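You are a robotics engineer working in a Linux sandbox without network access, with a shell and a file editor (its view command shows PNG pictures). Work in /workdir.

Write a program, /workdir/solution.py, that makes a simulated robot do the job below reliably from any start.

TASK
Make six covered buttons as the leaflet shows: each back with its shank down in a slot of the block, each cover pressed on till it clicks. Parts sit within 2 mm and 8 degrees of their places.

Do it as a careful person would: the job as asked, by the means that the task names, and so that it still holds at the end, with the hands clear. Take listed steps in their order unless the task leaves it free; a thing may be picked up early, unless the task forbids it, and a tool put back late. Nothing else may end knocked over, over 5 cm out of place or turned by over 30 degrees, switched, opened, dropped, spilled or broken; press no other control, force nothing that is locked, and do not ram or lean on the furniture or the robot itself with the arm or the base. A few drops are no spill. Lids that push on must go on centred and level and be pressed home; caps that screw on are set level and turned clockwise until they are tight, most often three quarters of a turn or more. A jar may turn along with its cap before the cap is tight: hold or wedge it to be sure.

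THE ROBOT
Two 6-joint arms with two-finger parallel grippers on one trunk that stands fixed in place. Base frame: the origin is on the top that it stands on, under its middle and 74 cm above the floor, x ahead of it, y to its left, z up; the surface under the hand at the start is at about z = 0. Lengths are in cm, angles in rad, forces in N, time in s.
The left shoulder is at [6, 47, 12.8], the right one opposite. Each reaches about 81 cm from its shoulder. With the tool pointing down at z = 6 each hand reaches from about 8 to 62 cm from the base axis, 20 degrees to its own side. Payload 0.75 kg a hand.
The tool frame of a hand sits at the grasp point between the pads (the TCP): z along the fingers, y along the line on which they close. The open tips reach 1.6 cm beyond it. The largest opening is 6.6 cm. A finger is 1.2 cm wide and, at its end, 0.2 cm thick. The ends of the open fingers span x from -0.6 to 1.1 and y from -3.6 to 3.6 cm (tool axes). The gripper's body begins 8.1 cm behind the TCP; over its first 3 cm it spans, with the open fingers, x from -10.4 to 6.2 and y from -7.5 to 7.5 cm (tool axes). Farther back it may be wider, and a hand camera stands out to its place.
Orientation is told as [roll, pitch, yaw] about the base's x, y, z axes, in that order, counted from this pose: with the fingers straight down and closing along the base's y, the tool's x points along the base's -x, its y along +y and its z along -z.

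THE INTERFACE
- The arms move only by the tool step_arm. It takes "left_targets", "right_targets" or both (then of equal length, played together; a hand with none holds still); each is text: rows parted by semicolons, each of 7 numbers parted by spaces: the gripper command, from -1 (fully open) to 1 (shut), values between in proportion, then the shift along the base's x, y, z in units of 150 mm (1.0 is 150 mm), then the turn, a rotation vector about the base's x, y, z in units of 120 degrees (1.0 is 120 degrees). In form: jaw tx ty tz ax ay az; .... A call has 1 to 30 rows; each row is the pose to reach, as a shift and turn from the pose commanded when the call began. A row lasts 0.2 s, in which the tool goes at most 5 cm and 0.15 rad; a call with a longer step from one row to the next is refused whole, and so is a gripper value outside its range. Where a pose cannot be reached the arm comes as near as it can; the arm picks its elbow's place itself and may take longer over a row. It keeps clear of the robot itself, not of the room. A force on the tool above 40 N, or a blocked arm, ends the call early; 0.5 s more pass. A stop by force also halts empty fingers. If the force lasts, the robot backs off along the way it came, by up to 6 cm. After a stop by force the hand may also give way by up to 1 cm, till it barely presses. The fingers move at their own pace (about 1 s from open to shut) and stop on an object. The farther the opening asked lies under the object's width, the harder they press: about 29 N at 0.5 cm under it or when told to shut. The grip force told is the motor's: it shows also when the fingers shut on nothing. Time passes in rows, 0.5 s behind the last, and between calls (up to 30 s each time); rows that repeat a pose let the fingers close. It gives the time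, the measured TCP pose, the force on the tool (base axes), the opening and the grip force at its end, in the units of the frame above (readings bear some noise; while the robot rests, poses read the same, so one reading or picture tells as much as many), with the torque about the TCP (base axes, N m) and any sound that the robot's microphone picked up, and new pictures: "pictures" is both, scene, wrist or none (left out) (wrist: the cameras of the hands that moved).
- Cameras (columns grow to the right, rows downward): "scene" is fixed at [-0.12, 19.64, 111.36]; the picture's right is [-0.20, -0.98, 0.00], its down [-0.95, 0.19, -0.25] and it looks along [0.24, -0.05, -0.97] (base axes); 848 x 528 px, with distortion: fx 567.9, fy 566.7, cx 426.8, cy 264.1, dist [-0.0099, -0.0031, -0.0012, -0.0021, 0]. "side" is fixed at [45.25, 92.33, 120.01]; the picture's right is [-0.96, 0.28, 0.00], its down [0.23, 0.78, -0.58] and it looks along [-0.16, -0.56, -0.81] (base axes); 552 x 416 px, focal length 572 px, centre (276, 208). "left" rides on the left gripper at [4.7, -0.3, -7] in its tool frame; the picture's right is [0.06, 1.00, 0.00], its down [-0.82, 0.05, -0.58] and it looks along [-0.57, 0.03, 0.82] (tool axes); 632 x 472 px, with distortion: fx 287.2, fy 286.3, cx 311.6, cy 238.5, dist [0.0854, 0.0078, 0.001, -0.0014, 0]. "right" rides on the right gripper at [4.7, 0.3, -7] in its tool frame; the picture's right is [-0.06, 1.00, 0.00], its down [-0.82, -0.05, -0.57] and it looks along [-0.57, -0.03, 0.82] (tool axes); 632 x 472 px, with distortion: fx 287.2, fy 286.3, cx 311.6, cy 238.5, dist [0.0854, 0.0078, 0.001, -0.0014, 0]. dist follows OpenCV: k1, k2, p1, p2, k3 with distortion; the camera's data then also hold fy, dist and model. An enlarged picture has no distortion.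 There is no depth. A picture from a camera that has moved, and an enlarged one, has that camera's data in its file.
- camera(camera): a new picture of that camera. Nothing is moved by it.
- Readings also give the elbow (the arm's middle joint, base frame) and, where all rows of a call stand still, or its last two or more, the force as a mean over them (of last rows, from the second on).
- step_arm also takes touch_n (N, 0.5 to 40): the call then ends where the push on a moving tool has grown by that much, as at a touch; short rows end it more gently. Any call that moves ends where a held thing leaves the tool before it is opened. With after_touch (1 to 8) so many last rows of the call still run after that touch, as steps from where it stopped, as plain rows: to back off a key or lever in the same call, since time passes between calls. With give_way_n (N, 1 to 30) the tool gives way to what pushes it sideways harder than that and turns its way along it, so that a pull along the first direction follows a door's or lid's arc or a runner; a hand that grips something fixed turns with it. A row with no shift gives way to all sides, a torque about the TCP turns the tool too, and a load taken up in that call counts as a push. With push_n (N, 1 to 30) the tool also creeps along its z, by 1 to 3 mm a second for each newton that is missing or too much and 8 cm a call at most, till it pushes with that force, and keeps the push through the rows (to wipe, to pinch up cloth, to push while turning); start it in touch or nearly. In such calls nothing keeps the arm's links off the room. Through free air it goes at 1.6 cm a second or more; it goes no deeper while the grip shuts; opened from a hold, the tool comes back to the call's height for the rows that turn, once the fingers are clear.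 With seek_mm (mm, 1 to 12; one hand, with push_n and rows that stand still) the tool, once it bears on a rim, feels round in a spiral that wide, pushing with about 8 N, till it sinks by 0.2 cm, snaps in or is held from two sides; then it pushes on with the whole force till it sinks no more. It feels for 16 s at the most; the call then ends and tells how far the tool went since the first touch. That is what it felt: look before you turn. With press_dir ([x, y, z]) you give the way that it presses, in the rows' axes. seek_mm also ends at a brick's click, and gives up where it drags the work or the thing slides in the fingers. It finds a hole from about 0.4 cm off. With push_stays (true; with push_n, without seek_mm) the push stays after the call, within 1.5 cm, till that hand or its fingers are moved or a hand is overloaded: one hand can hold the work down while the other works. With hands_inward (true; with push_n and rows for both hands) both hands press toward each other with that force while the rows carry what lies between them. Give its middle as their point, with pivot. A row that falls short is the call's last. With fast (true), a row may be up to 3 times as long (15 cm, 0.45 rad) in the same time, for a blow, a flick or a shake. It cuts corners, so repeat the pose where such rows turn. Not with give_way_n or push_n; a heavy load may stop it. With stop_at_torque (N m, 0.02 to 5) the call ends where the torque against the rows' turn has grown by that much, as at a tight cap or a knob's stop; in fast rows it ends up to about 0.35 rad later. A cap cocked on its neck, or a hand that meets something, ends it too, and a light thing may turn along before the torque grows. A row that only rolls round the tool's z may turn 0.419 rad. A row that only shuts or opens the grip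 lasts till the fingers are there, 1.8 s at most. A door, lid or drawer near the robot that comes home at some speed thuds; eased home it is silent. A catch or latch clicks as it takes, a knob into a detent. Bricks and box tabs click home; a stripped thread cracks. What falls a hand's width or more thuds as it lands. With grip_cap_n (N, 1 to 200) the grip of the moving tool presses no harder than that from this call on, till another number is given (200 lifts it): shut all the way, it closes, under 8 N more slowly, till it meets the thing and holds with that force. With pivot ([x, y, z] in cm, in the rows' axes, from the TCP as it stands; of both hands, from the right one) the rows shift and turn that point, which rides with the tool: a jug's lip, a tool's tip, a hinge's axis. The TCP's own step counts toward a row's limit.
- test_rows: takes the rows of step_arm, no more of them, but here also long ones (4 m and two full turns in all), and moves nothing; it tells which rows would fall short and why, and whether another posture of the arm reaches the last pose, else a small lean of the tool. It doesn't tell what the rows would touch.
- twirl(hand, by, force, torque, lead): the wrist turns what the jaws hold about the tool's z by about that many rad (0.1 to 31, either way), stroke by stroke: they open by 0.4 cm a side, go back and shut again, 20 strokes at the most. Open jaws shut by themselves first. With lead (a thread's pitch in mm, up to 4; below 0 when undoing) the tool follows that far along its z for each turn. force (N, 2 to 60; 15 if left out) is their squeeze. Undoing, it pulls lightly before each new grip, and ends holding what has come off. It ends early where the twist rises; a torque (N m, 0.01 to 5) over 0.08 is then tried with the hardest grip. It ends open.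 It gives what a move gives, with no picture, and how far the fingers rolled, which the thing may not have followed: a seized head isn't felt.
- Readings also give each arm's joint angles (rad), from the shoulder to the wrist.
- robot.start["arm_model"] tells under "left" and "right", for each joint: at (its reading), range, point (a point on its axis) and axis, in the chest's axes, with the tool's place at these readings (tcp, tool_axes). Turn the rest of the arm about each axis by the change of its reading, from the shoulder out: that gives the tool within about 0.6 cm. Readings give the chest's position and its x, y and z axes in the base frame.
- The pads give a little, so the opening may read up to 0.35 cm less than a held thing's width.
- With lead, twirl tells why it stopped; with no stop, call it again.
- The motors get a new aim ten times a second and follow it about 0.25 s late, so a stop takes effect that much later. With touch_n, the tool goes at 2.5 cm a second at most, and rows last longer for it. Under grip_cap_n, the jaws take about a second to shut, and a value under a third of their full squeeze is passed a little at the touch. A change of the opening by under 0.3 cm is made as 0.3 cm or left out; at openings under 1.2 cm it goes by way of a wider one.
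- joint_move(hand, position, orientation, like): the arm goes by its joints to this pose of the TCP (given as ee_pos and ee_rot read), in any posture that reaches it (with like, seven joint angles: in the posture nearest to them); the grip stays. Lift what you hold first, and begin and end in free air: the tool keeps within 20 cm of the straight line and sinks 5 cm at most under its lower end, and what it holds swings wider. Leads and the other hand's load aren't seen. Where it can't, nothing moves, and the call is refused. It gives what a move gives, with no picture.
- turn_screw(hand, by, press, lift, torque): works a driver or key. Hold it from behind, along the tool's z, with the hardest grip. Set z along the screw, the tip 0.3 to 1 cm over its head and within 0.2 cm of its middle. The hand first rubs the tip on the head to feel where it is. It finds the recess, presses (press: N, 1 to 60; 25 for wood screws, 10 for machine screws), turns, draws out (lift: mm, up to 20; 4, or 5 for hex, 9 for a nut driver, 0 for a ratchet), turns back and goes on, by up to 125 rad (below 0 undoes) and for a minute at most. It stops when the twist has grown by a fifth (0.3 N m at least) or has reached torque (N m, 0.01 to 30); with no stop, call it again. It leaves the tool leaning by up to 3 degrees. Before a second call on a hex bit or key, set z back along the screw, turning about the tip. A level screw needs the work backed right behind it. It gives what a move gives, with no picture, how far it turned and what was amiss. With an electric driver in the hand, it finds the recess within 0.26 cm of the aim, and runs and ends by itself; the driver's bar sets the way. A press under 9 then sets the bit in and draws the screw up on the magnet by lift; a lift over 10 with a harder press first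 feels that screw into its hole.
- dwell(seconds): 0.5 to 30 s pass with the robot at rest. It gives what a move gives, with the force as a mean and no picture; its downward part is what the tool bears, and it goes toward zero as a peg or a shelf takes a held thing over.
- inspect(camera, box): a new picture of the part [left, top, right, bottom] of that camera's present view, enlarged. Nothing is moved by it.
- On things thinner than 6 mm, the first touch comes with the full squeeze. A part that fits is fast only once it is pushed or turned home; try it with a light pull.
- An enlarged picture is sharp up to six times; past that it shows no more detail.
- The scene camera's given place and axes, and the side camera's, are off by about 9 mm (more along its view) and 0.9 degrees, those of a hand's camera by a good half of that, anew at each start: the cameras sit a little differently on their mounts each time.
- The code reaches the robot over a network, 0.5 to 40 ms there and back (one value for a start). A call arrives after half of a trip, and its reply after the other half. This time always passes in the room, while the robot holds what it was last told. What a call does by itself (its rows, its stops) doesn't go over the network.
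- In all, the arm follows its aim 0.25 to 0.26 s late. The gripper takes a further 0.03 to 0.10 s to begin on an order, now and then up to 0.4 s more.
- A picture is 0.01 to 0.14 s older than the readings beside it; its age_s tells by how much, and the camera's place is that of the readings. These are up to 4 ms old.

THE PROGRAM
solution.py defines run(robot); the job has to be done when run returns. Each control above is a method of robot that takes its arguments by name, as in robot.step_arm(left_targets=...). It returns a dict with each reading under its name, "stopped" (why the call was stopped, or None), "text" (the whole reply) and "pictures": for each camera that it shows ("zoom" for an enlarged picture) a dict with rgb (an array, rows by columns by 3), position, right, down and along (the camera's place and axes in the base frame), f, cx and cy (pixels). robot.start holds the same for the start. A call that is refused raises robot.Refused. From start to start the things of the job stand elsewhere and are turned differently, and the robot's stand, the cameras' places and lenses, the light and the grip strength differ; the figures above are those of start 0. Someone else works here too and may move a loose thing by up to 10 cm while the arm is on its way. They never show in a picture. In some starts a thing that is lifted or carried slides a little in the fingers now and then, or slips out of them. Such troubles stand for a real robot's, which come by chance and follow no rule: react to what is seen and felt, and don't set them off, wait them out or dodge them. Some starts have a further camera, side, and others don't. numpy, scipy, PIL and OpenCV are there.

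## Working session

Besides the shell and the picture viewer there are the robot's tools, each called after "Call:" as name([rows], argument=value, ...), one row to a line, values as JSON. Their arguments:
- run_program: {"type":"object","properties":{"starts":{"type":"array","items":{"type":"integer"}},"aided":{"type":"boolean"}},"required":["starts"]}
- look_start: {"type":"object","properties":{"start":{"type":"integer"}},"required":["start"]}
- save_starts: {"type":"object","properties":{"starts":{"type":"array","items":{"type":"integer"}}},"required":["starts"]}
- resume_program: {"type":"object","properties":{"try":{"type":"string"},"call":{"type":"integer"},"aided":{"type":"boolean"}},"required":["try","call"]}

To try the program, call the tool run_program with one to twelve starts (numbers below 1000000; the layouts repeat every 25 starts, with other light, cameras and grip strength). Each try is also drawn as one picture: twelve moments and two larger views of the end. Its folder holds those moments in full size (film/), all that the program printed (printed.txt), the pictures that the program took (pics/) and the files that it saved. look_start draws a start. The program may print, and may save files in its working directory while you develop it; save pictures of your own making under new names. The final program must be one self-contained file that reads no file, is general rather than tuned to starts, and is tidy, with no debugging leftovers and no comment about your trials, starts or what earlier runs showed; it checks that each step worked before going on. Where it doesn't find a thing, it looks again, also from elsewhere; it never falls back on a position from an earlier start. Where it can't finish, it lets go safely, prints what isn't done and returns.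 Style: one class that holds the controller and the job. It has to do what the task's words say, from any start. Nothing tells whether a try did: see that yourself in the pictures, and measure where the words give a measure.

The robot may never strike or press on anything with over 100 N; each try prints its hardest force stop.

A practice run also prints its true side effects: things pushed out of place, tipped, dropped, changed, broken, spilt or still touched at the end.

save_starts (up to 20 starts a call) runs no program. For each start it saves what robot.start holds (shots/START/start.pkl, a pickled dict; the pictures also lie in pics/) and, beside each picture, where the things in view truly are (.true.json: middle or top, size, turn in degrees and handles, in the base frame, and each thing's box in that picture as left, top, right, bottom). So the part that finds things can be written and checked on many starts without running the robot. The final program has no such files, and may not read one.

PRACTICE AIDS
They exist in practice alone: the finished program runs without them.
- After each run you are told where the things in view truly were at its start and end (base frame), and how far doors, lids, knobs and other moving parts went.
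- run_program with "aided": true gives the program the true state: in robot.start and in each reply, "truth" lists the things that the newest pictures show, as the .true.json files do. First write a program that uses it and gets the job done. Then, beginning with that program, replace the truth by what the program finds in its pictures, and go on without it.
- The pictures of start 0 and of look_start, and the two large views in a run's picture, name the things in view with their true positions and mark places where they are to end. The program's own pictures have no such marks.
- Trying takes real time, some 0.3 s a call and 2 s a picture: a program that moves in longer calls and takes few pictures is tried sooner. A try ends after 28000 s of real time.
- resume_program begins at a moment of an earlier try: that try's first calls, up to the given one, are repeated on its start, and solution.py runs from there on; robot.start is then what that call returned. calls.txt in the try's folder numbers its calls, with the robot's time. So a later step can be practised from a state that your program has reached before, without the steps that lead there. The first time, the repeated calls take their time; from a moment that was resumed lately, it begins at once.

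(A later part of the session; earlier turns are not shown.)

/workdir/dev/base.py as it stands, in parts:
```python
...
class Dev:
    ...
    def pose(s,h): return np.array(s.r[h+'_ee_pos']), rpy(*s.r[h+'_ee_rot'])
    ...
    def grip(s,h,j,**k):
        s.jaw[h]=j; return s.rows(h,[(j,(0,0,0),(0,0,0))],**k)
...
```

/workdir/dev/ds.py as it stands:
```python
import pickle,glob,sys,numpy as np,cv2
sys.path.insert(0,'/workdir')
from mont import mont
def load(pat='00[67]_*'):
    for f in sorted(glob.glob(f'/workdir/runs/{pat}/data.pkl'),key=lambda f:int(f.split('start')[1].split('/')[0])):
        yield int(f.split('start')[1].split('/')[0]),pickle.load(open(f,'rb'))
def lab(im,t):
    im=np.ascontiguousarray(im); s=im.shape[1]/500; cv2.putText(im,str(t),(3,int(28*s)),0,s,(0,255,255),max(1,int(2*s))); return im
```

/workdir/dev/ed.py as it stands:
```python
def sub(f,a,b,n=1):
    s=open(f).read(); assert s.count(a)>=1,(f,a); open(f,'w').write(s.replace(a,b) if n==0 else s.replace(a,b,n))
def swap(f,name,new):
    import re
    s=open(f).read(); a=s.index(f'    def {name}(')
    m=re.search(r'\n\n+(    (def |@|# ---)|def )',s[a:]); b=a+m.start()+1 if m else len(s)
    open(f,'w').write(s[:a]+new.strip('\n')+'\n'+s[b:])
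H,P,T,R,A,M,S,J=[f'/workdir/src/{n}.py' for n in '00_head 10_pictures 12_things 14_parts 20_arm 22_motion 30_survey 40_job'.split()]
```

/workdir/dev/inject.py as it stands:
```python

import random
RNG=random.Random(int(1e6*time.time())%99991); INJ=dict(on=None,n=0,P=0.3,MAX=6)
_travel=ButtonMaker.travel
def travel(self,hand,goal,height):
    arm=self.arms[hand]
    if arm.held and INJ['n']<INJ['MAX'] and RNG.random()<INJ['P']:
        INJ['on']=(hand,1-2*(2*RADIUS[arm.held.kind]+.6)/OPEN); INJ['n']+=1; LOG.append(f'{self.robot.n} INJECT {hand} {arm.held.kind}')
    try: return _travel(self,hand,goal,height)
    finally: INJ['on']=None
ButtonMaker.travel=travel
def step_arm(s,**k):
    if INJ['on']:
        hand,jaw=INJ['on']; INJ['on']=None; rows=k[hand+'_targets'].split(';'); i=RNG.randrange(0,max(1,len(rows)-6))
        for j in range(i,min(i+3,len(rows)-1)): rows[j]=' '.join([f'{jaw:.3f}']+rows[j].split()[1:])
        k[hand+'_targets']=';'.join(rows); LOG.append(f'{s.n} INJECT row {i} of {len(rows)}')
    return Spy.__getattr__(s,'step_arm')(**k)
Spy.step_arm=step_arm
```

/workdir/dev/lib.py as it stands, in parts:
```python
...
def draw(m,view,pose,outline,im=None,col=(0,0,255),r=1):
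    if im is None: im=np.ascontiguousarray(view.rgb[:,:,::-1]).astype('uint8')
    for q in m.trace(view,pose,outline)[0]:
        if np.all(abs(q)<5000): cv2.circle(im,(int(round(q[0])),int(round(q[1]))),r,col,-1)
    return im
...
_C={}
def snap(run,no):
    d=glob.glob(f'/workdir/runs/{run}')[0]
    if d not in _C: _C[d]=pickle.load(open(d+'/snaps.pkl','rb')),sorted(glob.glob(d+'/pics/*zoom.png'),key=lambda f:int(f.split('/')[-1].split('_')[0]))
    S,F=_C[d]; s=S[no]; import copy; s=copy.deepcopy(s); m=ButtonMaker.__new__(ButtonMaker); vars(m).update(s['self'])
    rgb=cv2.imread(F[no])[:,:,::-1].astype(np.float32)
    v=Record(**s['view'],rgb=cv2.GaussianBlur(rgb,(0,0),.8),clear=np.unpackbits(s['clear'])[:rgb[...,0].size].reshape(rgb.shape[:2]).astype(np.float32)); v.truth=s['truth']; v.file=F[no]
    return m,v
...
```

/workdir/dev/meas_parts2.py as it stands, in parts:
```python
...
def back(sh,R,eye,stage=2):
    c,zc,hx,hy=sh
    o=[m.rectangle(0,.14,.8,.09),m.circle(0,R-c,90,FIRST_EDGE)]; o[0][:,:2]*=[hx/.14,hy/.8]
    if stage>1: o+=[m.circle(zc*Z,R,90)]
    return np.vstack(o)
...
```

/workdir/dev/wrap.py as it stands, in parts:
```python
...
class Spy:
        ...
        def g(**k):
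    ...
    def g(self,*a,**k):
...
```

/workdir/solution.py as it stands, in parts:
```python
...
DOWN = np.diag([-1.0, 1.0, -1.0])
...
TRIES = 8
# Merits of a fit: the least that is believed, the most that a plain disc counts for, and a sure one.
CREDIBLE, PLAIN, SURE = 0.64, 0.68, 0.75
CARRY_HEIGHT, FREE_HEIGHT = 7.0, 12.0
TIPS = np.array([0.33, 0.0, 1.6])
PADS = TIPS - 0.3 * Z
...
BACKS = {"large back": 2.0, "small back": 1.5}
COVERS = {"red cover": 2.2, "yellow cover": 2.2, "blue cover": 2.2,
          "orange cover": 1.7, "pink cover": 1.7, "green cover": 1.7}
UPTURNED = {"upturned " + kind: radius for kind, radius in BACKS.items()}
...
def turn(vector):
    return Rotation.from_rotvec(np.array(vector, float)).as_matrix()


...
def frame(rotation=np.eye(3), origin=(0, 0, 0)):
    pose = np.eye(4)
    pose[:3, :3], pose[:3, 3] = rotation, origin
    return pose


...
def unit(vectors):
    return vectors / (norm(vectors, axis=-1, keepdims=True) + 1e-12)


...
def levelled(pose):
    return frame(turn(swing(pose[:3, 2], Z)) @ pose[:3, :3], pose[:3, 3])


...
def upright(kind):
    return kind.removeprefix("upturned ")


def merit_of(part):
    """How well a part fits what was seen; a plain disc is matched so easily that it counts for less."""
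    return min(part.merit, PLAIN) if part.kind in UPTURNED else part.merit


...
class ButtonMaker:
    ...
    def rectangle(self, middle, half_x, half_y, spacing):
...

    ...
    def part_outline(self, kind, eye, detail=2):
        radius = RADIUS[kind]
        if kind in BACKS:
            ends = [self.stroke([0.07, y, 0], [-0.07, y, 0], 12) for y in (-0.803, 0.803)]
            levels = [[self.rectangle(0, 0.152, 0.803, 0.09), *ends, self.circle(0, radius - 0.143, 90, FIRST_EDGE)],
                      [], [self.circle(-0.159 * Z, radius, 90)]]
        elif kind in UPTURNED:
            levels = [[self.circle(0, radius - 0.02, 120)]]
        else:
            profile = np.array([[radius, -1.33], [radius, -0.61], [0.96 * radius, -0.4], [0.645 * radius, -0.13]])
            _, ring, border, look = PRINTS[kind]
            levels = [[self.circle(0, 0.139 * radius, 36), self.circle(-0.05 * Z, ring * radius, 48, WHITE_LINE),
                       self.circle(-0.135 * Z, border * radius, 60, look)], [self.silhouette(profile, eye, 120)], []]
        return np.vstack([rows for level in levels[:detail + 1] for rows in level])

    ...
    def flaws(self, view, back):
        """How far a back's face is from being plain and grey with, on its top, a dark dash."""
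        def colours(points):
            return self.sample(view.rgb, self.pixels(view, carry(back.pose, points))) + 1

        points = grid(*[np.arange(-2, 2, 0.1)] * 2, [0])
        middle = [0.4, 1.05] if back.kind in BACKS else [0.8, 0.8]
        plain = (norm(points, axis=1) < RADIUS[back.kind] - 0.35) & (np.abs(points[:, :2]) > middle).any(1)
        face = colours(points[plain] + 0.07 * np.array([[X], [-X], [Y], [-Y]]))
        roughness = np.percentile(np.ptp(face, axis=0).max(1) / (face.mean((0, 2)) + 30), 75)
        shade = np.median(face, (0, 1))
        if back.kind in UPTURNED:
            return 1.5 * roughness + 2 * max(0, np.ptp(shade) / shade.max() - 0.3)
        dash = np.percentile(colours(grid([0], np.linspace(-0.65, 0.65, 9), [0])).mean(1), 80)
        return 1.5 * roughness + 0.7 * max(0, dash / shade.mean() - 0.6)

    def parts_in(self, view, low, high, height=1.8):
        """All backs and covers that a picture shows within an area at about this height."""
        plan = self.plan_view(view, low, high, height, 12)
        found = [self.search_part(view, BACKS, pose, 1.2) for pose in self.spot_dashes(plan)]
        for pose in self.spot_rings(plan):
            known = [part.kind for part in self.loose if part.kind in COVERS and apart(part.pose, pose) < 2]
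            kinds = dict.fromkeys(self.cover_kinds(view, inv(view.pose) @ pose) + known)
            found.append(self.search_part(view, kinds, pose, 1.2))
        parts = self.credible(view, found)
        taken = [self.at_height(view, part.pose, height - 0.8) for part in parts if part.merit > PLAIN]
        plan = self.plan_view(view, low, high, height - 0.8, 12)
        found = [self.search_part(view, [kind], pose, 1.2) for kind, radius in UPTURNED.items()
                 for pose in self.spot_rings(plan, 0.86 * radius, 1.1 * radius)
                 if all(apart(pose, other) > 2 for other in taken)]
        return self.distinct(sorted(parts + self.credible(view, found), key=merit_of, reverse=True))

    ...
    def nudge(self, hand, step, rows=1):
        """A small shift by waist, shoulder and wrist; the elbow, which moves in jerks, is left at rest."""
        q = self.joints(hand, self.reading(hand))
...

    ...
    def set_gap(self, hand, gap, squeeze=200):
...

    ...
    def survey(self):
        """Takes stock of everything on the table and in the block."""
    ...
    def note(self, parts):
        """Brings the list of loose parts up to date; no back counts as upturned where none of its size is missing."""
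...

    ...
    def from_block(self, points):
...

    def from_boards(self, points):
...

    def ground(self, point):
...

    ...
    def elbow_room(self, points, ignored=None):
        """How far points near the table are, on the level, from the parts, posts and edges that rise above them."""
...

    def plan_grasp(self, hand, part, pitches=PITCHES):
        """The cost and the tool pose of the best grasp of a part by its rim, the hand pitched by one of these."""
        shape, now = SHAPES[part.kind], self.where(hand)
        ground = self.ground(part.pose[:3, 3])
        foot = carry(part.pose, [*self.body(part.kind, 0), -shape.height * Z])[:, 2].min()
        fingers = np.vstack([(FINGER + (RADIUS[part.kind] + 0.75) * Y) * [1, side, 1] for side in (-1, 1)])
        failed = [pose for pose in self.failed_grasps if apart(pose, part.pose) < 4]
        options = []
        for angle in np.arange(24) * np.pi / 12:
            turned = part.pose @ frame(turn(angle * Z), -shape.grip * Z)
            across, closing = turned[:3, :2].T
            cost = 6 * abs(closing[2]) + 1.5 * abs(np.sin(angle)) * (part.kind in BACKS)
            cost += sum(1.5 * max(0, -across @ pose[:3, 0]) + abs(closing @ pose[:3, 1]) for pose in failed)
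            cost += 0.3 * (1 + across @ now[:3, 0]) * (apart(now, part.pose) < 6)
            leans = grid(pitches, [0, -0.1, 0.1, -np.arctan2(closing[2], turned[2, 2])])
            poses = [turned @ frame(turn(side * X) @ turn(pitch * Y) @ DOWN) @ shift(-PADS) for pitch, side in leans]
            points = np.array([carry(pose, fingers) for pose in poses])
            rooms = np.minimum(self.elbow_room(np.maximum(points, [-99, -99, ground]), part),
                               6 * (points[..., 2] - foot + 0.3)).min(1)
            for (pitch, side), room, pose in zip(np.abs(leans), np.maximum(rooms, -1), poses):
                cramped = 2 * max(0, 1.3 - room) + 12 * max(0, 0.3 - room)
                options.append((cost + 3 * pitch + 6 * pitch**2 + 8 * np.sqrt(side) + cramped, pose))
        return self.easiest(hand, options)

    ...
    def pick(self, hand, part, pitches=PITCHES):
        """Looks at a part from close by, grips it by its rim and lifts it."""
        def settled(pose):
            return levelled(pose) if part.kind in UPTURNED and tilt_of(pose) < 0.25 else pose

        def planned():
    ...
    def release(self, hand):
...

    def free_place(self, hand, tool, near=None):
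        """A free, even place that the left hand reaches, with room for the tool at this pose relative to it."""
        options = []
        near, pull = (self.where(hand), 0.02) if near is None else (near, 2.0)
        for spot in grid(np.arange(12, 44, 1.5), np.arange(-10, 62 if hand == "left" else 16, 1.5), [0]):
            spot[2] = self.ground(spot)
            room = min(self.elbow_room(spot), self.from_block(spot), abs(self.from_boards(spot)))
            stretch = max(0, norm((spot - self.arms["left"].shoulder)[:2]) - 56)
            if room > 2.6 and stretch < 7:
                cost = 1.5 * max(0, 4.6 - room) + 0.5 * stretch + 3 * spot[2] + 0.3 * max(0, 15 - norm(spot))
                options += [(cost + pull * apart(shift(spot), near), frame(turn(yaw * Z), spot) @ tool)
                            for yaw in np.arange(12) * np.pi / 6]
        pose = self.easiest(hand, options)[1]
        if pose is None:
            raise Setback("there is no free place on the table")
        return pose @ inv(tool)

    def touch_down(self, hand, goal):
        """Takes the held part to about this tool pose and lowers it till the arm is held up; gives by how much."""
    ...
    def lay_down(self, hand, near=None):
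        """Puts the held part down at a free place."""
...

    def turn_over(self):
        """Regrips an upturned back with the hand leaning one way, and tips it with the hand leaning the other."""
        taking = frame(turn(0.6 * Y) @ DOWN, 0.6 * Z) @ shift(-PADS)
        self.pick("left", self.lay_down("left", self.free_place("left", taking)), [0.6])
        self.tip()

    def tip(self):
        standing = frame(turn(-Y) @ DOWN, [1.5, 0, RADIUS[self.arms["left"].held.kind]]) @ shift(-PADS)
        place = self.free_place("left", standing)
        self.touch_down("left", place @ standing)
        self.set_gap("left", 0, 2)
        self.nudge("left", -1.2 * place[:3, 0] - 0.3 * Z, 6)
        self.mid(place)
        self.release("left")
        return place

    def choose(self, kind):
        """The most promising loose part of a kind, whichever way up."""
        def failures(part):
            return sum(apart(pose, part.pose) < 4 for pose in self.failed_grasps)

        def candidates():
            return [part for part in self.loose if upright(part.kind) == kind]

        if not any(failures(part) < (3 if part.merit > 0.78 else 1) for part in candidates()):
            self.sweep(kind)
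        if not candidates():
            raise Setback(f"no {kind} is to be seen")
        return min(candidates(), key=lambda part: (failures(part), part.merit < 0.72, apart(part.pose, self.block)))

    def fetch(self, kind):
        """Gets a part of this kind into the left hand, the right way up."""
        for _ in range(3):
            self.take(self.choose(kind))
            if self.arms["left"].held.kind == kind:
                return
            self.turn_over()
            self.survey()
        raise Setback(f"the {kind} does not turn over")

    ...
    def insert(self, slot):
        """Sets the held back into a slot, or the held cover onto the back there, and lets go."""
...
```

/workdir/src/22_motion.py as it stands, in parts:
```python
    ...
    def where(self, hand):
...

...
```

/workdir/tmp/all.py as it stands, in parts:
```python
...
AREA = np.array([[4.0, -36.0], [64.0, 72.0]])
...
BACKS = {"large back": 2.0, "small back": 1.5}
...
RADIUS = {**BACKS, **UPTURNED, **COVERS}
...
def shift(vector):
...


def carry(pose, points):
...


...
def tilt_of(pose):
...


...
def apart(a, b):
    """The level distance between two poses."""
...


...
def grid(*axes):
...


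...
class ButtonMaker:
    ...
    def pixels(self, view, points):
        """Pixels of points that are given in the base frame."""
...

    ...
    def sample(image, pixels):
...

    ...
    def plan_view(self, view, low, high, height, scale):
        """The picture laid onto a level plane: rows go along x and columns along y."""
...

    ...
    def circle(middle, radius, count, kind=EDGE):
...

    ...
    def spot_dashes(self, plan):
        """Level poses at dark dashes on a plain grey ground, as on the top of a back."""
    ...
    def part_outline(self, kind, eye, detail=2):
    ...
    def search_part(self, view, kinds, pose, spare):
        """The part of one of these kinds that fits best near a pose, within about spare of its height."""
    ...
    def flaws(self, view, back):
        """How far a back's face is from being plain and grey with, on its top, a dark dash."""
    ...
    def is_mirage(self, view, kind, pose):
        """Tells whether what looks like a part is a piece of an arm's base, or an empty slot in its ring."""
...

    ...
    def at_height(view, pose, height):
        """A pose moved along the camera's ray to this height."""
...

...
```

Call:
run_program(starts=[0,19,21], aided=true)

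```text
start 0: the program ran to its end; ended at 632 s after 279 calls; force stops 0; side effects: none; picture: runs/022_start0/film.png
truly, at the start (base frame, cm): large button back middle [16.4, 22.9, 0.8], turned 77.0 degrees; large button back middle [38.1, 40.9, 1.6], turned -3.0 degrees; large button back middle [28.4, 49.9, 1.6], turned -157.0 degrees; small button back middle [38.5, 48.1, 1.6], turned -3.0 degrees; small button back middle [22.7, 25.3, 0.8], turned 64.0 degrees; small button back middle [15.5, 28.5, 0.8], turned -88.0 degrees; blue button cover middle [48.1, -21.7, 0.7], turned 123.0 degrees; yellow button cover middle [20.0, 4.8, 0.7], turned -148.0 degrees; red button cover middle [31.1, -6.2, 1.5], turned 78.0 degrees; green button cover middle [29.4, -17.1, 1.5], turned -94.0 degrees; pink button cover middle [38.0, -10.6, 1.5], turned -94.0 degrees; orange button cover middle [15.5, -8.3, 0.7], turned -144.0 degrees; cover board middle [34.0, -10.2, 0.4], turned -94.0 degrees; button block middle [33.7, 14.0, 1.0], turned -90.0 degrees; button leaflet middle [57.4, 15.1, 13.3], turned -89.0 degrees; back board middle [34.2, 41.1, 0.8], turned -93.0 degrees
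truly, at the end (base frame, cm): 
the fingers do not get down beside the upturned large back
the fingers do not get down beside the upturned large back
the fingers do not get down beside the large back
large bac large[0.9 1.6 2.1]T114 z 1.3 [1.7, -0.4, 2.9] 2.5 -> large[-0.7  1.7  0.8]T180 ['small back', 'upturned large back', 'upturned small back']
upturned  large[0.7 1.7 1.7]T60 z 1.7 [2.2, 1.9, 2.2] 1.5 -> large[-1.1  1.8  0.8]T24 ['small back', 'large back', 'upturned small back']
large bac large[1.  1.5 2. ]T118 z 1.6 [1.1, -1.3, 2.2] 1.1 -> large[1.  1.5 2. ]T118 ['small back', 'upturned large back', 'upturned small back']
small bac small[0.2 3.8 0.8]T0 z 1.2 [0.3, -0.2, 2.7] 2.4 -> small[0.2 3.8 0.8]T0 ['upturned large back', 'upturned small back']
upturned  small[0.2 6.8 0.8]T0 z 1.1 [0.7, -7.7, -3.4] 1.2 -> small[0.2 6.8 0.8]T0 ['small back']
small bac large[-3.5  4.5  2. ]T118 z 1.2 [1.5, 0.9, 3.5] 1.5 -> large[-3.5  4.5  2. ]T118 ['upturned small back', 'upturned small back']
upturned  large[-3.5  6.   2. ]T118 z 1.1 [0.4, 0.0, 2.2] 1.2 -> large[-3.5  6.   2. ]T118 ['small back', 'upturned large back']
small bac large[-3.5  4.5  2. ]T118 z 1.1 [1.0, -1.1, 2.1] 1.7 -> large[-3.5  4.5  2. ]T118 ['upturned small back', 'upturned small back']
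upturned  large[-3.5  6.   2. ]T118 z 1.2 [0.6, -1.9, 2.7] 1.6 -> large[-3.5  6.   2. ]T118 ['small back']
562 s real, 80 pictures

start 19: the program ran to its end; ended at 623 s after 309 calls; force stops 0; side effects: none; picture: runs/022_start19/film.png
truly, at the start (base frame, cm): large button back middle [52.0, 50.5, 0.8], turned -160.0 degrees; large button back middle [37.7, 39.0, 1.6], turned 0.0 degrees; large button back middle [19.6, 44.7, 0.8], turned 128.0 degrees; small button back middle [37.7, 46.2, 1.6], turned 0.0 degrees; small button back middle [57.9, 43.1, 0.8], turned 82.0 degrees; small button back middle [21.3, 25.8, 0.8], turned -8.0 degrees; blue button cover middle [9.0, -9.9, 0.7], turned 106.0 degrees; yellow button cover middle [33.3, -1.9, 1.5], turned 75.0 degrees; red button cover middle [47.9, -20.9, 0.7], turned -124.0 degrees; green button cover middle [29.7, -18.2, 1.5], turned -90.0 degrees; pink button cover middle [37.7, -11.0, 1.5], turned -90.0 degrees; orange button cover middle [15.2, 4.0, 0.7], turned 176.0 degrees; orange neckerchief middle [36.4, -47.4, 2.0], its own corners [[34.7, -60.5, 0.1], [40.9, -47.5, 0.1], [42.8, -33.0, 0.1], [24.0, -45.4, 0.1]], 24% lying open; back board middle [33.7, 39.0, 0.8], turned -90.0 degrees; button block middle [33.7, 14.0, 1.0], turned -90.0 degrees; button leaflet middle [56.8, 11.3, 13.3], turned -92.0 degrees
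truly, at the end (base frame, cm): large button back middle [42.9, 58.4, 1.0], turned -72.0 degrees; large button back middle [37.7, 39.0, 1.6], turned 0.0 degrees; large button back middle [19.6, 44.7, 0.8], turned 128.0 degrees; small button back middle [37.7, 46.2, 1.6], turned 0.0 degrees; small button back middle [57.9, 43.1, 0.8], turned 82.0 degrees; small button back middle [17.0, 22.8, 0.8], turned 20.0 degrees; blue button cover middle [9.0, -9.9, 0.7], turned 106.0 degrees; yellow button cover middle [33.3, -1.9, 1.5], turned 75.0 degrees; red button cover middle [47.9, -20.9, 0.7], turned -124.0 degrees; green button cover middle [29.7, -18.2, 1.5], turned -90.0 degrees; pink button cover middle [37.7, -11.0, 1.5], turned -90.0 degrees; orange button cover middle [15.2, 4.0, 0.7], turned 176.0 degrees; orange neckerchief middle [36.4, -47.4, 2.0], its own corners [[34.7, -60.5, 0.1], [40.9, -47.5, 0.1], [42.8, -33.0, 0.1], [24.0, -45.4, 0.1]], 24% lying open; button block middle [33.7, 14.0, 1.0], turned -90.0 degrees; back board middle [33.7, 39.0, 0.8], turned -90.0 degrees; cover board middle [33.7, -11.0, 0.4], turned -90.0 degrees
large bac large[ 0.4 -0.7  2. ]T123 z 0.8 [-0.6, -0.6, 2.0] 1.1 -> large[ 0.2 -0.4  0.8]T180 ['upturned large back']
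upturned  large[ 0.3 -0.3  1.6]T58 z 0.6 [1.3, 0.0, 1.9] 3.5 -> large[-1.   1.3  1. ]T30 ['large back']
large bac large[ 0.8 -0.7  2. ]T118 z 1.1 [-1.9, -2.4, 2.9] 2.6 -> large[ 0.8 -0.7  2. ]T118 ['upturned large back']
upturned  large[ 0.3 -0.6  1.7]T64 z 0.9 [-0.7, -2.2, 3.7] 1.9 -> large[-0.4  1.   0.8]T24 ['large back']
large bac large[ 0.5 -0.9  2. ]T121 z 0.9 [-0.1, -1.0, 2.8] 3.0 -> large[-0.2  0.8  0.8]T180 ['upturned large back']
upturned  large[ 0.3 -0.5  1.8]T66 z 0.9 [-0.6, -2.1, 2.1] 2.0 -> large[-0.6  0.9  1. ]T29 ['large back']
small bac small[ 1.1 -0.1  1.6]T108 z 0.6 [1.0, -1.3, 2.4] 0.6 -> small[-0.9  0.4  0.8]T180 ['upturned small back']
upturned  small[0.8 0.1 1.3]T64 z 0.4 [0.2, -0.4, 4.2] 2.0 -> small[-0.2 -0.2  0.8]T31 ['small back']
upturned  small[0.9 0.  1.6]T112 z 0.5 [0.7, 0.0, 2.4] 1.5 -> small[-0.9  0.1  0.8]T180 ['upturned small back']
upturned  small[ 0.1 -0.2  1.4]T69 z 0.6 [0.4, -1.4, 1.9] 2.1 -> small[-0.1  0.8  0.8]T31 ['small back']
small bac small[-0.2 -0.6  1.7]T119 z 0.6 [-0.6, 0.5, 2.0] 2.3 -> small[0.6 1.1 0.8]T180 ['upturned small back']
upturned  small[ 0.  -0.3  1.2]T58 z 0.6 [-0.8, -0.6, 2.5] 2.9 -> small[ 0.5 -0.2  0.8]T31 ['small back']
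565 s real, 62 pictures

start 21: the program ran to its end; ended at 594 s after 278 calls; force stops 0; side effects: none; picture: runs/022_start21/film.png
truly, at the start (base frame, cm): large button back middle [11.2, 32.7, 0.8], turned -97.0 degrees; large button back middle [37.7, 39.0, 1.6], turned 0.0 degrees; large button back middle [20.6, 22.1, 0.8], turned -56.0 degrees; small button back middle [37.7, 46.2, 1.6], turned 0.0 degrees; small button back middle [18.4, 7.0, 0.8], turned -59.0 degrees; small button back middle [22.9, 36.7, 0.8], turned 48.0 degrees; blue button cover middle [52.5, -31.0, 0.7], turned -93.0 degrees; yellow button cover middle [35.4, -3.0, 1.5], turned -18.0 degrees; red button cover middle [40.6, -17.2, 1.5], turned -31.0 degrees; green button cover middle [29.7, -18.2, 1.5], turned -90.0 degrees; pink button cover middle [37.7, -11.0, 1.5], turned -90.0 degrees; orange button cover middle [13.0, -7.6, 0.7], turned -148.0 degrees; cover board middle [33.7, -11.0, 0.4], turned -90.0 degrees; button block middle [33.7, 14.0, 1.0], turned -90.0 degrees; button leaflet middle [56.9, 11.4, 13.3], turned -80.0 degrees; back board middle [33.7, 39.0, 0.8], turned -90.0 degrees
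truly, at the end (base frame, cm): large button back middle [11.2, 32.7, 0.8], turned -97.0 degrees; large button back middle [37.7, 39.0, 1.6], turned 0.0 degrees; large button back middle [12.3, 19.3, 0.8], turned 77.0 degrees; small button back middle [37.7, 46.2, 1.6], turned 0.0 degrees; small button back middle [20.4, 6.9, 1.5], turned 88.0 degrees; small button back middle [20.8, 43.2, 0.8], turned 32.0 degrees; blue button cover middle [52.5, -31.0, 0.7], turned -93.0 degrees; yellow button cover middle [35.4, -3.0, 1.5], turned -18.0 degrees; red button cover middle [40.6, -17.2, 1.5], turned -31.0 degrees; green button cover middle [29.7, -18.2, 1.5], turned -90.0 degrees; pink button cover middle [37.7, -11.0, 1.5], turned -90.0 degrees; orange button cover middle [13.0, -7.6, 0.7], turned -148.0 degrees; orange neckerchief middle [36.4, -47.4, 2.0], its own corners [[34.7, -60.5, 0.1], [40.9, -47.5, 0.1], [42.8, -33.0, 0.1], [24.0, -45.4, 0.1]], 24% lying open; yellow t-shirt middle [32.5, 78.0, 2.2], its own corners (two of the hem, then the upper outer ends) [[37.5, 80.3, 0.3], [32.1, 77.4, 0.2], [29.3, 84.2, 0.1], [36.9, 66.5, 0.1]], the middle of its top edge [28.0, 74.5, 0.2], 22% lying open; cover board middle [33.7, -11.0, 0.4], turned -90.0 degrees; back board middle [33.7, 39.0, 0.8], turned -90.0 degrees
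large bac large[ 0.9 -1.6  2.1]T113 z 0.6 [1.6, -0.2, 1.5] 2.6 -> large[-1.2 -1.7  0.8]T180 ['upturned large back']
upturned  large[ 0.5 -1.4  1.7]T62 z 0.6 [1.6, 0.1, 1.9] 2.9 -> large[-1.7 -0.8  0.8]T24 ['large back']
upturned  large[ 0.6 -1.4  2. ]T118 z 0.7 [0.9, -1.2, 3.1] 2.5 -> large[ 0.6 -1.4  2. ]T118 ['upturned large back']
upturned  large[-0.9  0.1  1.7]T63 z 1.6 [-1.2, 1.7, 2.1] 3.2 -> large[0.7 1.  0.8]T24 ['large back']
large bac large[-1.1  0.1  2. ]T126 z 1.3 [-3.6, 3.0, 3.0] 2.7 -> large[-0.6  0.4  0.8]T180 ['upturned large back']
upturned  large[-1.2  0.2  1.6]T55 z 1.7 [0.5, -1.3, 2.4] 2.7 -> large[-1.2  0.8  0.8]T24 ['large back']
small bac small[ 0.8 -1.4  1.6]T128 z 0.2 [-0.1, -0.1, 1.6] 1.5 -> small[ 0.3 -1.5  0.8]T180 ['upturned small back']
upturned  small[ 0.9 -1.1  1.5]T88 z -0.0 [1.4, 1.3, 6.7] 3.2 -> small[ 0.9 -1.1  1.5]T90 []
the small back is not where it was seen
the small back is out of the left hand's reach
the small back is out of the left hand's reach
the small back is out of the left hand's reach
562 s real, 83 pictures
```

```bash
cd /workdir && sed -n 14,50p runs/022_start0/log.txt | cut -c1-230; grep -n -B3 -A1 "glance.*-> (upturned" runs/022_start19/log.txt runs/022_start21/log.txt | grep -A3 "pick(left, [ls]" | cut -c1-220
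```

```text
23 plan_grasp(left, large back[28.62 49.62  2.3 ]t0y113m0.93, (0.60)) -> (4.14, [28.22 50.55  2.69]t34y113) 
23 plan_grasp(left, large back[38.47 40.52  2.3 ]t0y88m0.87, (0.60)) -> (4.10, [38.43 39.51  2.69]t34y-92) 
23 plan_grasp(left, large back[16.95 22.53  1.5 ]t0y-14m0.83, (0.60)) -> (4.12, [17.93 22.29  1.89]t34y-14) 
23 pick(left, large back[16.95 22.53  1.5 ]t0y-14m0.83, (0.60)) @67s
23  plan_grasp(left, large back[16.95 22.53  1.5 ]t0y-14m0.83, (0.60)) -> (4.12, [17.93 22.29  1.89]t34y-14) 
26  glance(left, [16.95 22.53  1.5 ], 8) -> (small back[22.97 25.48  1.2 ]t2y-27m0.84, small back[15.85 28.79  1.36]t2y2m0.83, upturned large back[16.72 23.21  0.81]t20y1m0.76) 
26  plan_grasp(left, upturned large back[16.72 23.21  0.81]t20y1m0.76, (0.60)) -> (4.82, [16.34 23.81  1.8 ]t15y122) 
29  refit(pic15, upturned large back, [16.72 23.21  0.81]t20y1) -> [16.49 22.49  1.5 ]t9y5 
30     ! {'left hand out of reach, approached as far as the arm can': "row 3 (row 3: the arm would meet the robot's body; short by 0.1 cm and 0.07 rad)"}
31     ! {'left hand out of reach, approached as far as the arm can': "row 1 (row 1: the arm would meet the robot's body; short by 0.3 cm and 0.087 rad)"}
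32     ! {'left hand out of reach, approached as far as the arm can': "row 1 (row 1: the arm would meet the robot's body; short by 0.2 cm and 0.087 rad)"}
33     ! {'left hand out of reach, approached as far as the arm can': "row 1 (row 1: the arm would meet the robot's body; short by 1.1 cm and 0.07 rad)"}
33  pick(left, large back[16.95 22.53  1.5 ]t0y-14m0.83, (0.60)) SETBACK the fingers do not get down beside the upturned large back pic15 gaps 5.51 6.59
33 survey() @88s
37  find_block(pic16, (15, -10), (48, 38)) -> [34.36 13.73  1.21]t1y0 
44 survey() ->  (blue cover[ 48.56 -21.52   1.4 ]t0y-0m0.97, yellow cover[20.63  4.59  1.4 ]t0y-0m0.95, red cover[31.6  -6.22  2.2 ]t0y-0m0.94, green cover[ 30.04 -17.     2.2 ]t0y-0m0.94, large back[28.62 49.62  2.3 ]t0y113m0.94,
      TRUTH large back [16.4, 22.9, 0.8] T0; large back [38.1, 40.9, 1.6] T0; large back [28.4, 49.9, 1.6] T24; small back [38.5, 48.1, 1.6] T0; small back [22.7, 25.3, 0.8] T0; small back [15.5, 28.5, 0.8] T0; blue cover [48.1, -
44 plan_grasp(left, large back[28.62 49.62  2.3 ]t0y113m0.94, (0.60)) -> (4.14, [28.22 50.55  2.69]t34y113) 
44 plan_grasp(left, large back[38.47 40.52  2.3 ]t0y88m0.87, (0.60)) -> (4.10, [38.43 39.51  2.69]t34y-92) 
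44 plan_grasp(left, large back[16.95 22.53  1.5 ]t0y-14m0.83, (0.60)) -> (4.12, [17.93 22.29  1.89]t34y-14) 
44 pick(left, large back[16.95 22.53  1.5 ]t0y-14m0.83, (0.60)) @123s
44  plan_grasp(left, large back[16.95 22.53  1.5 ]t0y-14m0.83, (0.60)) -> (4.12, [17.93 22.29  1.89]t34y-14) 
47  glance(left, [16.95 22.53  1.5 ], 8) -> (small back[22.93 25.45  1.35]t3y-27m0.87, small back[15.85 28.78  1.4 ]t2y2m0.82, upturned large back[16.72 23.19  0.88]t20y0m0.77) 
47  plan_grasp(left, upturned large back[16.72 23.19  0.88]t20y0m0.77, (0.60)) -> (4.98, [16.32 23.78  1.87]t15y121) 
50  refit(pic25, upturned large back, [16.72 23.19  0.88]t20y0) -> [16.5  22.44  1.49]t10y4 
51     ! {'left hand out of reach, approached as far as the arm can': "row 3 (row 3: the arm would meet the robot's body; short by 0.1 cm and 0.07 rad)"}
52     ! {'left hand out of reach, approached as far as the arm can': "row 1 (row 1: the arm would meet the robot's body; short by 0.2 cm and 0.07 rad)"}
53     ! {'left hand out of reach, approached as far as the arm can': "row 1 (row 1: the arm would meet the robot's body; short by 0.2 cm and 0.07 rad)"}
54     ! {'left hand out of reach, approached as far as the arm can': "row 1 (row 1: the arm would meet the robot's body; short by 1.1 cm and 0.07 rad)"}
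54  pick(left, large back[16.95 22.53  1.5 ]t0y-14m0.83, (0.60)) SETBACK the fingers do not get down beside the upturned large back pic25 gaps 5.51 6.59
54 survey() @144s
58  find_block(pic26, (15, -10), (48, 38)) -> [34.37 13.73  1.2 ]t1y0 
65 survey() ->  (blue cover[ 48.56 -21.52   1.4 ]t0y-0m0.96, green cover[ 30.04 -17.     2.2 ]t0y-0m0.95, yellow cover[20.63  4.59  1.4 ]t0y-0m0.95, red cover[31.6  -6.22  2.2 ]t0y-0m0.94, large back[28.62 49.62  2.3 ]t0y113m0.93,
      TRUTH large back [16.4, 22.9, 0.8] T0; large back [38.1, 40.9, 1.6] T0; large back [28.4, 49.9, 1.6] T24; small back [38.5, 48.1, 1.6] T0; small back [22.7, 25.3, 0.8] T0; small back [15.5, 28.5, 0.8] T0; blue cover [48.1, -
65 plan_grasp(left, large back[28.62 49.62  2.3 ]t0y113m0.93, (0.60)) -> (4.14, [28.22 50.55  2.69]t34y113) 
65 plan_grasp(left, large back[38.47 40.52  2.3 ]t0y88m0.86, (0.60)) -> (4.10, [38.43 39.51  2.69]t34y-92) 
65 plan_grasp(left, large back[16.95 22.53  1.5 ]t0y-14m0.83, (0.60)) -> (4.13, [17.93 22.29  1.89]t34y-14) 
runs/022_start19/log.txt-150-214 pick(left, small back[17.69 22.03  1.37]t30y103m0.82, (0.60)) @405s
runs/022_start19/log.txt-151-214  plan_grasp(left, small back[17.69 22.03  1.37]t30y103m0.82, (0.60)) -> (5.84, [17.54 22.69  2.21]t4y103) 
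runs/022_start19/log.txt:152:217  glance(left, [17.69 22.03  1.37], 8) -> (upturned small back[17.56 22.39  0.54]t3y-0m0.82) 
runs/022_start19/log.txt-153-217  plan_grasp(left, upturned small back[17.56 22.39  0.54]t0y-0m0.82, (0.60)) -> (4.24, [17.82 23.37  1.22]t34y75) 
--
runs/022_start21/log.txt-50-73 pick(left, large back[14.08 20.27  1.48]t24y32m0.87, (0.60)) @149s
runs/022_start21/log.txt-51-73  plan_grasp(left, large back[14.08 20.27  1.48]t24y32m0.87, (0.60)) -> (4.57, [14.73 20.69  2.24]t11y32) 
runs/022_start21/log.txt:52:75  glance(left, [14.08 20.27  1.48], 8) -> (upturned large back[14.53 20.36  1.24]t13y-0m0.76) 
runs/022_start21/log.txt-53-75  plan_grasp(left, upturned large back[14.53 20.36  1.24]t0y-1m0.76, (0.60)) -> (4.13, [15.5  20.61  1.93]t34y14) 
```

```bash
cd /workdir/dev && cat > t9.py <<'EOF'
from lib import *
import lib
ims=[]
for run,n,c in [('022_start0',26,[16.6,22.7,1.5]),('022_start19',217,[17.69,22.03,1.37]),('022_start21',75,[14.08,20.27,1.48])]:
    snap(run,0); S=[v for k,v in lib._C.items() if k.endswith(run)][0][0]; no=[i for i,s in enumerate(S) if s['n']==n][0]
    m,v=snap(run,no); c=np.array(c)
    plan=m.plan_view(v,c[:2]-4,c[:2]+4,1.7,12)
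    D=list(m.spot_dashes(plan)); print(run,no,len(D))
    im=None
    for p in D:
        f=m.search_part(v,BACKS,p,1.2); print('  ',f.kind,f.pose[:3,3],np.degrees(tilt_of(f.pose)),f.merit,m.flaws(v,f) if f.kind else '')
        im=draw(m,v,inv(v.pose)@f.pose,m.part_outline(f.kind,Z))
    if im is None: im=v.rgb[:,:,::-1].astype('uint8')
    ims.append(cv2.resize(im,(632,472)))
cv2.imwrite('../tmp/m.png',np.hstack(ims))
EOF
python t9.py
```

```text
022_start0 14 1
   large back [16.653 23.232  1.209] 0.8632010282487343 0.6984569787564247 0.024781693
022_start19 46 1
   small back [17.652 22.033  1.476] 29.779165559147643 0.6859890247417789 0.030894153
022_start21 22 1
   large back [14.289 20.249  1.704] 24.815280770014834 0.6870449707846469 0.0301289
```

View /workdir/tmp/m.png

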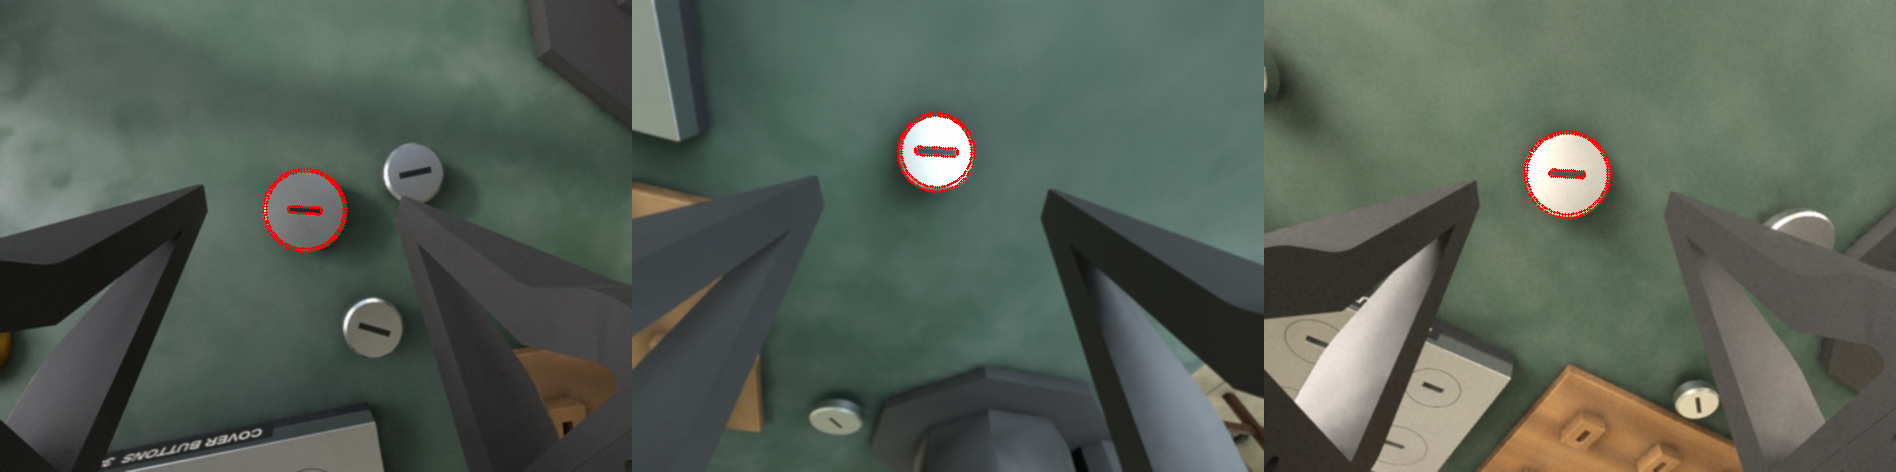

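```bash
cd /workdir/dev && cat > t10.py <<'EOF'
from lib import *
import lib,time,random
def corr(m,v,back):
    pts=grid(np.arange(-0.7,0.71,0.05),np.arange(-1.05,1.06,0.05),[0])
    px=m.pixels(v,carry(back.pose,pts)); g=m.sample(v.rgb,px).mean(1); ok=m.sample(v.clear,px)>.99
    t=np.clip((np.array([0.152,0.803])-np.abs(pts[:,:2])).min(1)/0.2+0.5,0,1)
    return -np.corrcoef(g[ok],t[ok])[0,1]
if sys.argv[1]=='f':
  out=pickle.load(open('../tmp/flips.pkl','rb')); R=[]
  for r,no,kind,c,tilt,hand,dist,t in out:
    m,v=snap(r,no)
    if v.focal[0]/dist<9: continue
    true=np.round((m.block[:3,3]-[3.7,4,2])/5)*5+[3.7,4,2]; c=c+m.block[:3,3]-true
    if m.sample(v.clear,m.pixels(v,m.circle(c,RADIUS[kind],24)[:,:3])).mean()<.9: continue
    plan=m.plan_view(v,c[:2]-4,c[:2]+4,c[2]+0.9 if hand else 1.8,12)
    for p in m.spot_dashes(plan):
        f=m.search_part(v,BACKS,p,1.2)
        if f.kind and f.merit>0.55 and apart(m.at_height(v,f.pose,c[2]),shift(c))<2.5: R.append((f.merit,m.flaws(v,f),corr(m,v,f)))
  print(np.array(R).T.round(2))
else:
  R={None:[],'h':[]}; W=[]
  for d in sorted(glob.glob('/workdir/runs/01[56]*')):
    run=d.split('/')[-1]; lib._C.clear()
    for no in [8,9,10,11,12,13,14,19,24,29,34,39]:
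        m,v=snap(run,no); 
        if v.hand: c=m.where(v.hand)[:2,3]; lo,hi=c-8,c+8
        elif no<14: size=np.ptp(AREA,axis=0)/[2,3]; lo=(AREA[0]+size*grid(range(2),range(3))-2)[no-8]; hi=lo+size+4
        else: continue
        for p in m.spot_dashes(m.plan_view(v,lo,hi,1.9,12)):
            f=m.search_part(v,BACKS,p,1.2)
            if f.kind and f.merit>0.5 and not m.is_mirage(v,f.kind,f.pose):
                good=any(t['name'].endswith('n back') and apart(m.at_height(v,f.pose,t['centre'][2]+.8),shift(t['centre']))<1.7 for t in v.truth)
                (R[v.hand and 'h'] if good else W).append((f.merit,m.flaws(v,f),corr(m,v,f)))
  for k,r in R.items(): r=np.array(r); print(k,len(r),np.percentile(r,[0,1,5,50,95,100],axis=0).T.round(2)); print(r[np.argsort(r[:,2])[:6]])
  print('wrong',np.array(W).T.round(2))
EOF
(python t10.py f > /tmp/a.txt 2>&1 &); python t10.py u; cat /tmp/a.txt
```

```text
None 184 [[0.6  0.71 0.77 0.86 0.9  0.95]
 [0.01 0.01 0.01 0.01 0.03 0.63]
 [0.03 0.96 0.98 0.99 0.99 0.99]]
[[0.596 0.632 0.026]
 [0.825 0.016 0.941]
 [0.856 0.016 0.967]
 [0.8   0.01  0.973]
 [0.817 0.019 0.977]
 [0.912 0.012 0.978]]
h 156 [[0.75 0.75 0.79 0.86 0.92 0.94]
 [0.01 0.01 0.02 0.03 0.04 0.06]
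 [0.88 0.89 0.91 0.96 0.99 0.99]]
[[0.871 0.036 0.879]
 [0.82  0.043 0.88 ]
 [0.941 0.034 0.902]
 [0.842 0.036 0.902]
 [0.866 0.038 0.905]
 [0.871 0.029 0.906]]
wrong [[ 0.57  0.55  0.56  0.58  0.56  0.55  0.63  0.53  0.66  0.54  0.69  0.56  0.75  0.52  0.64  0.63  0.68  0.66  0.66  0.53  0.55  0.62  0.54  0.77  0.68  0.52  0.57
   0.5   0.5   0.64  0.51  0.53  0.69  0.5   0.7   0.52  0.55]
 [ 0.58  0.21  0.56  0.4   0.45  0.82  0.33  0.15  0.43  0.63  0.58  0.37  0.33  0.01  0.02  0.31  0.38  0.31  0.33  0.47  0.17  0.56  0.19  0.01  0.02  0.17  0.28
   0.16  0.22  0.41  0.21  0.46  0.37  0.44  0.39  0.37  0.48]
 [-0.18  0.42  0.79 -0.09  0.09 -0.29 -0.07  0.44  0.05  0.18 -0.14  0.14  0.63  0.79  0.79  0.06  0.44  0.41  0.52 -0.01  0.42 -0.07  0.19  0.91  0.85  0.46  0.27
   0.6   0.33  0.1   0.47 -0.13  0.07 -0.04  0.45  0.13 -0.12]]
[[ 0.68  0.7   0.69  0.7   0.7   0.66  0.71  0.66  0.62  0.7   0.68  0.66  0.72  0.67  0.71  0.7   0.7   0.67  0.61  0.58  0.7   0.68]
 [ 0.14  0.13  0.14  0.17  0.41  0.16  0.24  0.14  0.07  0.05  0.09  0.1   0.07  0.11  0.1   0.05  0.06  0.37  0.06  0.28  0.6   0.23]
 [ 0.81  0.81  0.82  0.66  0.07  0.56  0.39  0.61  0.68  0.8   0.6   0.7   0.74  0.64  0.69  0.79  0.76  0.31  0.87  0.49 -0.15  0.52]]
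```

```bash
cd /workdir && cat > /tmp/e.py <<'EOF'
import sys; sys.path.insert(0,'/workdir/dev')
from ed import *
sub(H,'# Merits of a fit: the least that is believed, the most that a plain disc counts for, and a sure one.\nCREDIBLE, PLAIN, SURE = 0.64, 0.68, 0.75\n','# Merits of a fit: the least that is believed, and a sure one.\nCREDIBLE, SURE = 0.64, 0.77\n')
sub(H,'''    """How well a part fits what was seen; a plain disc is matched so easily that it counts for less."""
    return min(part.merit, PLAIN) if part.kind in UPTURNED else part.merit
''','''    """How well a part fits what was seen; a plain disc is matched so easily that it counts for less."""
    return part.merit * (CREDIBLE if part.kind in UPTURNED else 1)
''')
sub(R," for part in parts if part.merit > PLAIN]\n        plan"," for part in parts]\n        plan")
sub(R,'''        dash = np.percentile(colours(grid([0], np.linspace(-0.65, 0.65, 9), [0])).mean(1), 80)
        return 1.5 * roughness + 0.7 * max(0, dash / shade.mean() - 0.6)
''','''        points = grid(np.arange(-0.7, 0.71, 0.05), np.arange(-1.05, 1.06, 0.05), [0])
        greys, dash = colours(points).mean(1), np.clip(0.5 + 5 * (DASH_HALF - np.abs(points[:, :2])).min(1), 0, 1)
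        paleness = np.percentile(greys[dash == 1], 60) / shade.mean()
        likeness = -unit(greys - greys.mean()) @ unit(dash - dash.mean())
        return 1.5 * roughness + 0.7 * max(0, paleness - 0.6) + 0.88 - min(likeness, 0.95)
''')
sub(R,"self.rectangle(0, 0.152, 0.803, 0.09)","self.rectangle(0, *DASH_HALF, 0.09)")
sub(R,"for y in (-0.803, 0.803)]","for y in (-DASH_HALF[1], DASH_HALF[1])]")
sub(H,'COVERS = {"red','DASH_HALF = np.array([0.152, 0.803])\nCOVERS = {"red')
sub(J,'''            return levelled(pose) if part.kind in UPTURNED and tilt_of(pose) < 0.25 else pose
''','''            """An upturned back's tilt shows badly; it lies flat unless it has something to lean on."""
            flat = tilt_of(pose) < 0.25 or self.room_at(pose[:3, 3], part) > RADIUS[part.kind]
            return levelled(pose) if part.kind in UPTURNED and flat else pose
''')
sub(J,'''    def plan_grasp(''','''    def room_at(self, point, ignored=None):
        """The radius of the free and even ground round a point."""
        spot = np.array([*point[:2], self.ground(point)])
        return min(self.elbow_room(spot, ignored), self.from_block(spot), abs(self.from_boards(spot)))

    def plan_grasp(''')
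sub(J,'''            spot[2] = self.ground(spot)
            room = min(self.elbow_room(spot), self.from_block(spot), abs(self.from_boards(spot)))
''','''            spot[2], room = self.ground(spot), self.room_at(spot)
''')
s=open(J).read(); a=s.index('    def turn_over('); b=s.index('    def choose(')
open(J,'w').write(s[:a]+'''    def turn_over(self):
        """Regrips an upturned back from one side, stands it on its rim and draws it over in a light grip."""
        kind = upright(self.arms["left"].held.kind)
        taking = frame(turn(0.62 * Y) @ DOWN, 0.6 * Z) @ shift(-PADS)
        standing = frame(turn(-0.95 * Y) @ DOWN, [1.5, 0, RADIUS[kind]]) @ shift(-PADS)
        self.pick("left", self.lay_down("left", self.free_place("left", taking)), [0.62])
        place = self.free_place("left", standing)
        self.touch_down("left", place @ standing)
        self.set_gap("left", 0, squeeze=2)
        self.nudge("left", -1.3 * place[:3, 0] - 0.4 * Z, 6)
        self.release("left")
        self.note([Record(kind=kind, pose=shift(1.4 * Z) @ place, merit=1.0)])

'''+s[b:])
sub(J,"            self.turn_over()\n            self.survey()\n","            self.turn_over()\n")
EOF
python /tmp/e.py; grep -n "0\.7[0-9]\b\|merit > 0\|merit < 0" src/30*.py src/40*.py; sed -i 's/P=0.3,MAX=6/P=0.2,MAX=4/' dev/inject.py; cat src/*.py dev/wrap.py dev/inject.py > solution.py
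```

```text
src/30_survey.py:149:        if fitted.share < 0.75:
src/40_job.py:25:        fingers = np.vstack([(FINGER + (RADIUS[part.kind] + 0.75) * Y) * [1, side, 1] for side in (-1, 1)])
src/40_job.py:180:        if not any(failures(part) < (3 if part.merit > 0.78 else 1) for part in candidates()):
src/40_job.py:184:        return min(candidates(), key=lambda part: (failures(part), part.merit < 0.72, apart(part.pose, self.block)))
src/40_job.py:283:                if part.kind != kind and self.from_block(part.pose[:3, 3]) < 0 and part.merit > 0.7:
```

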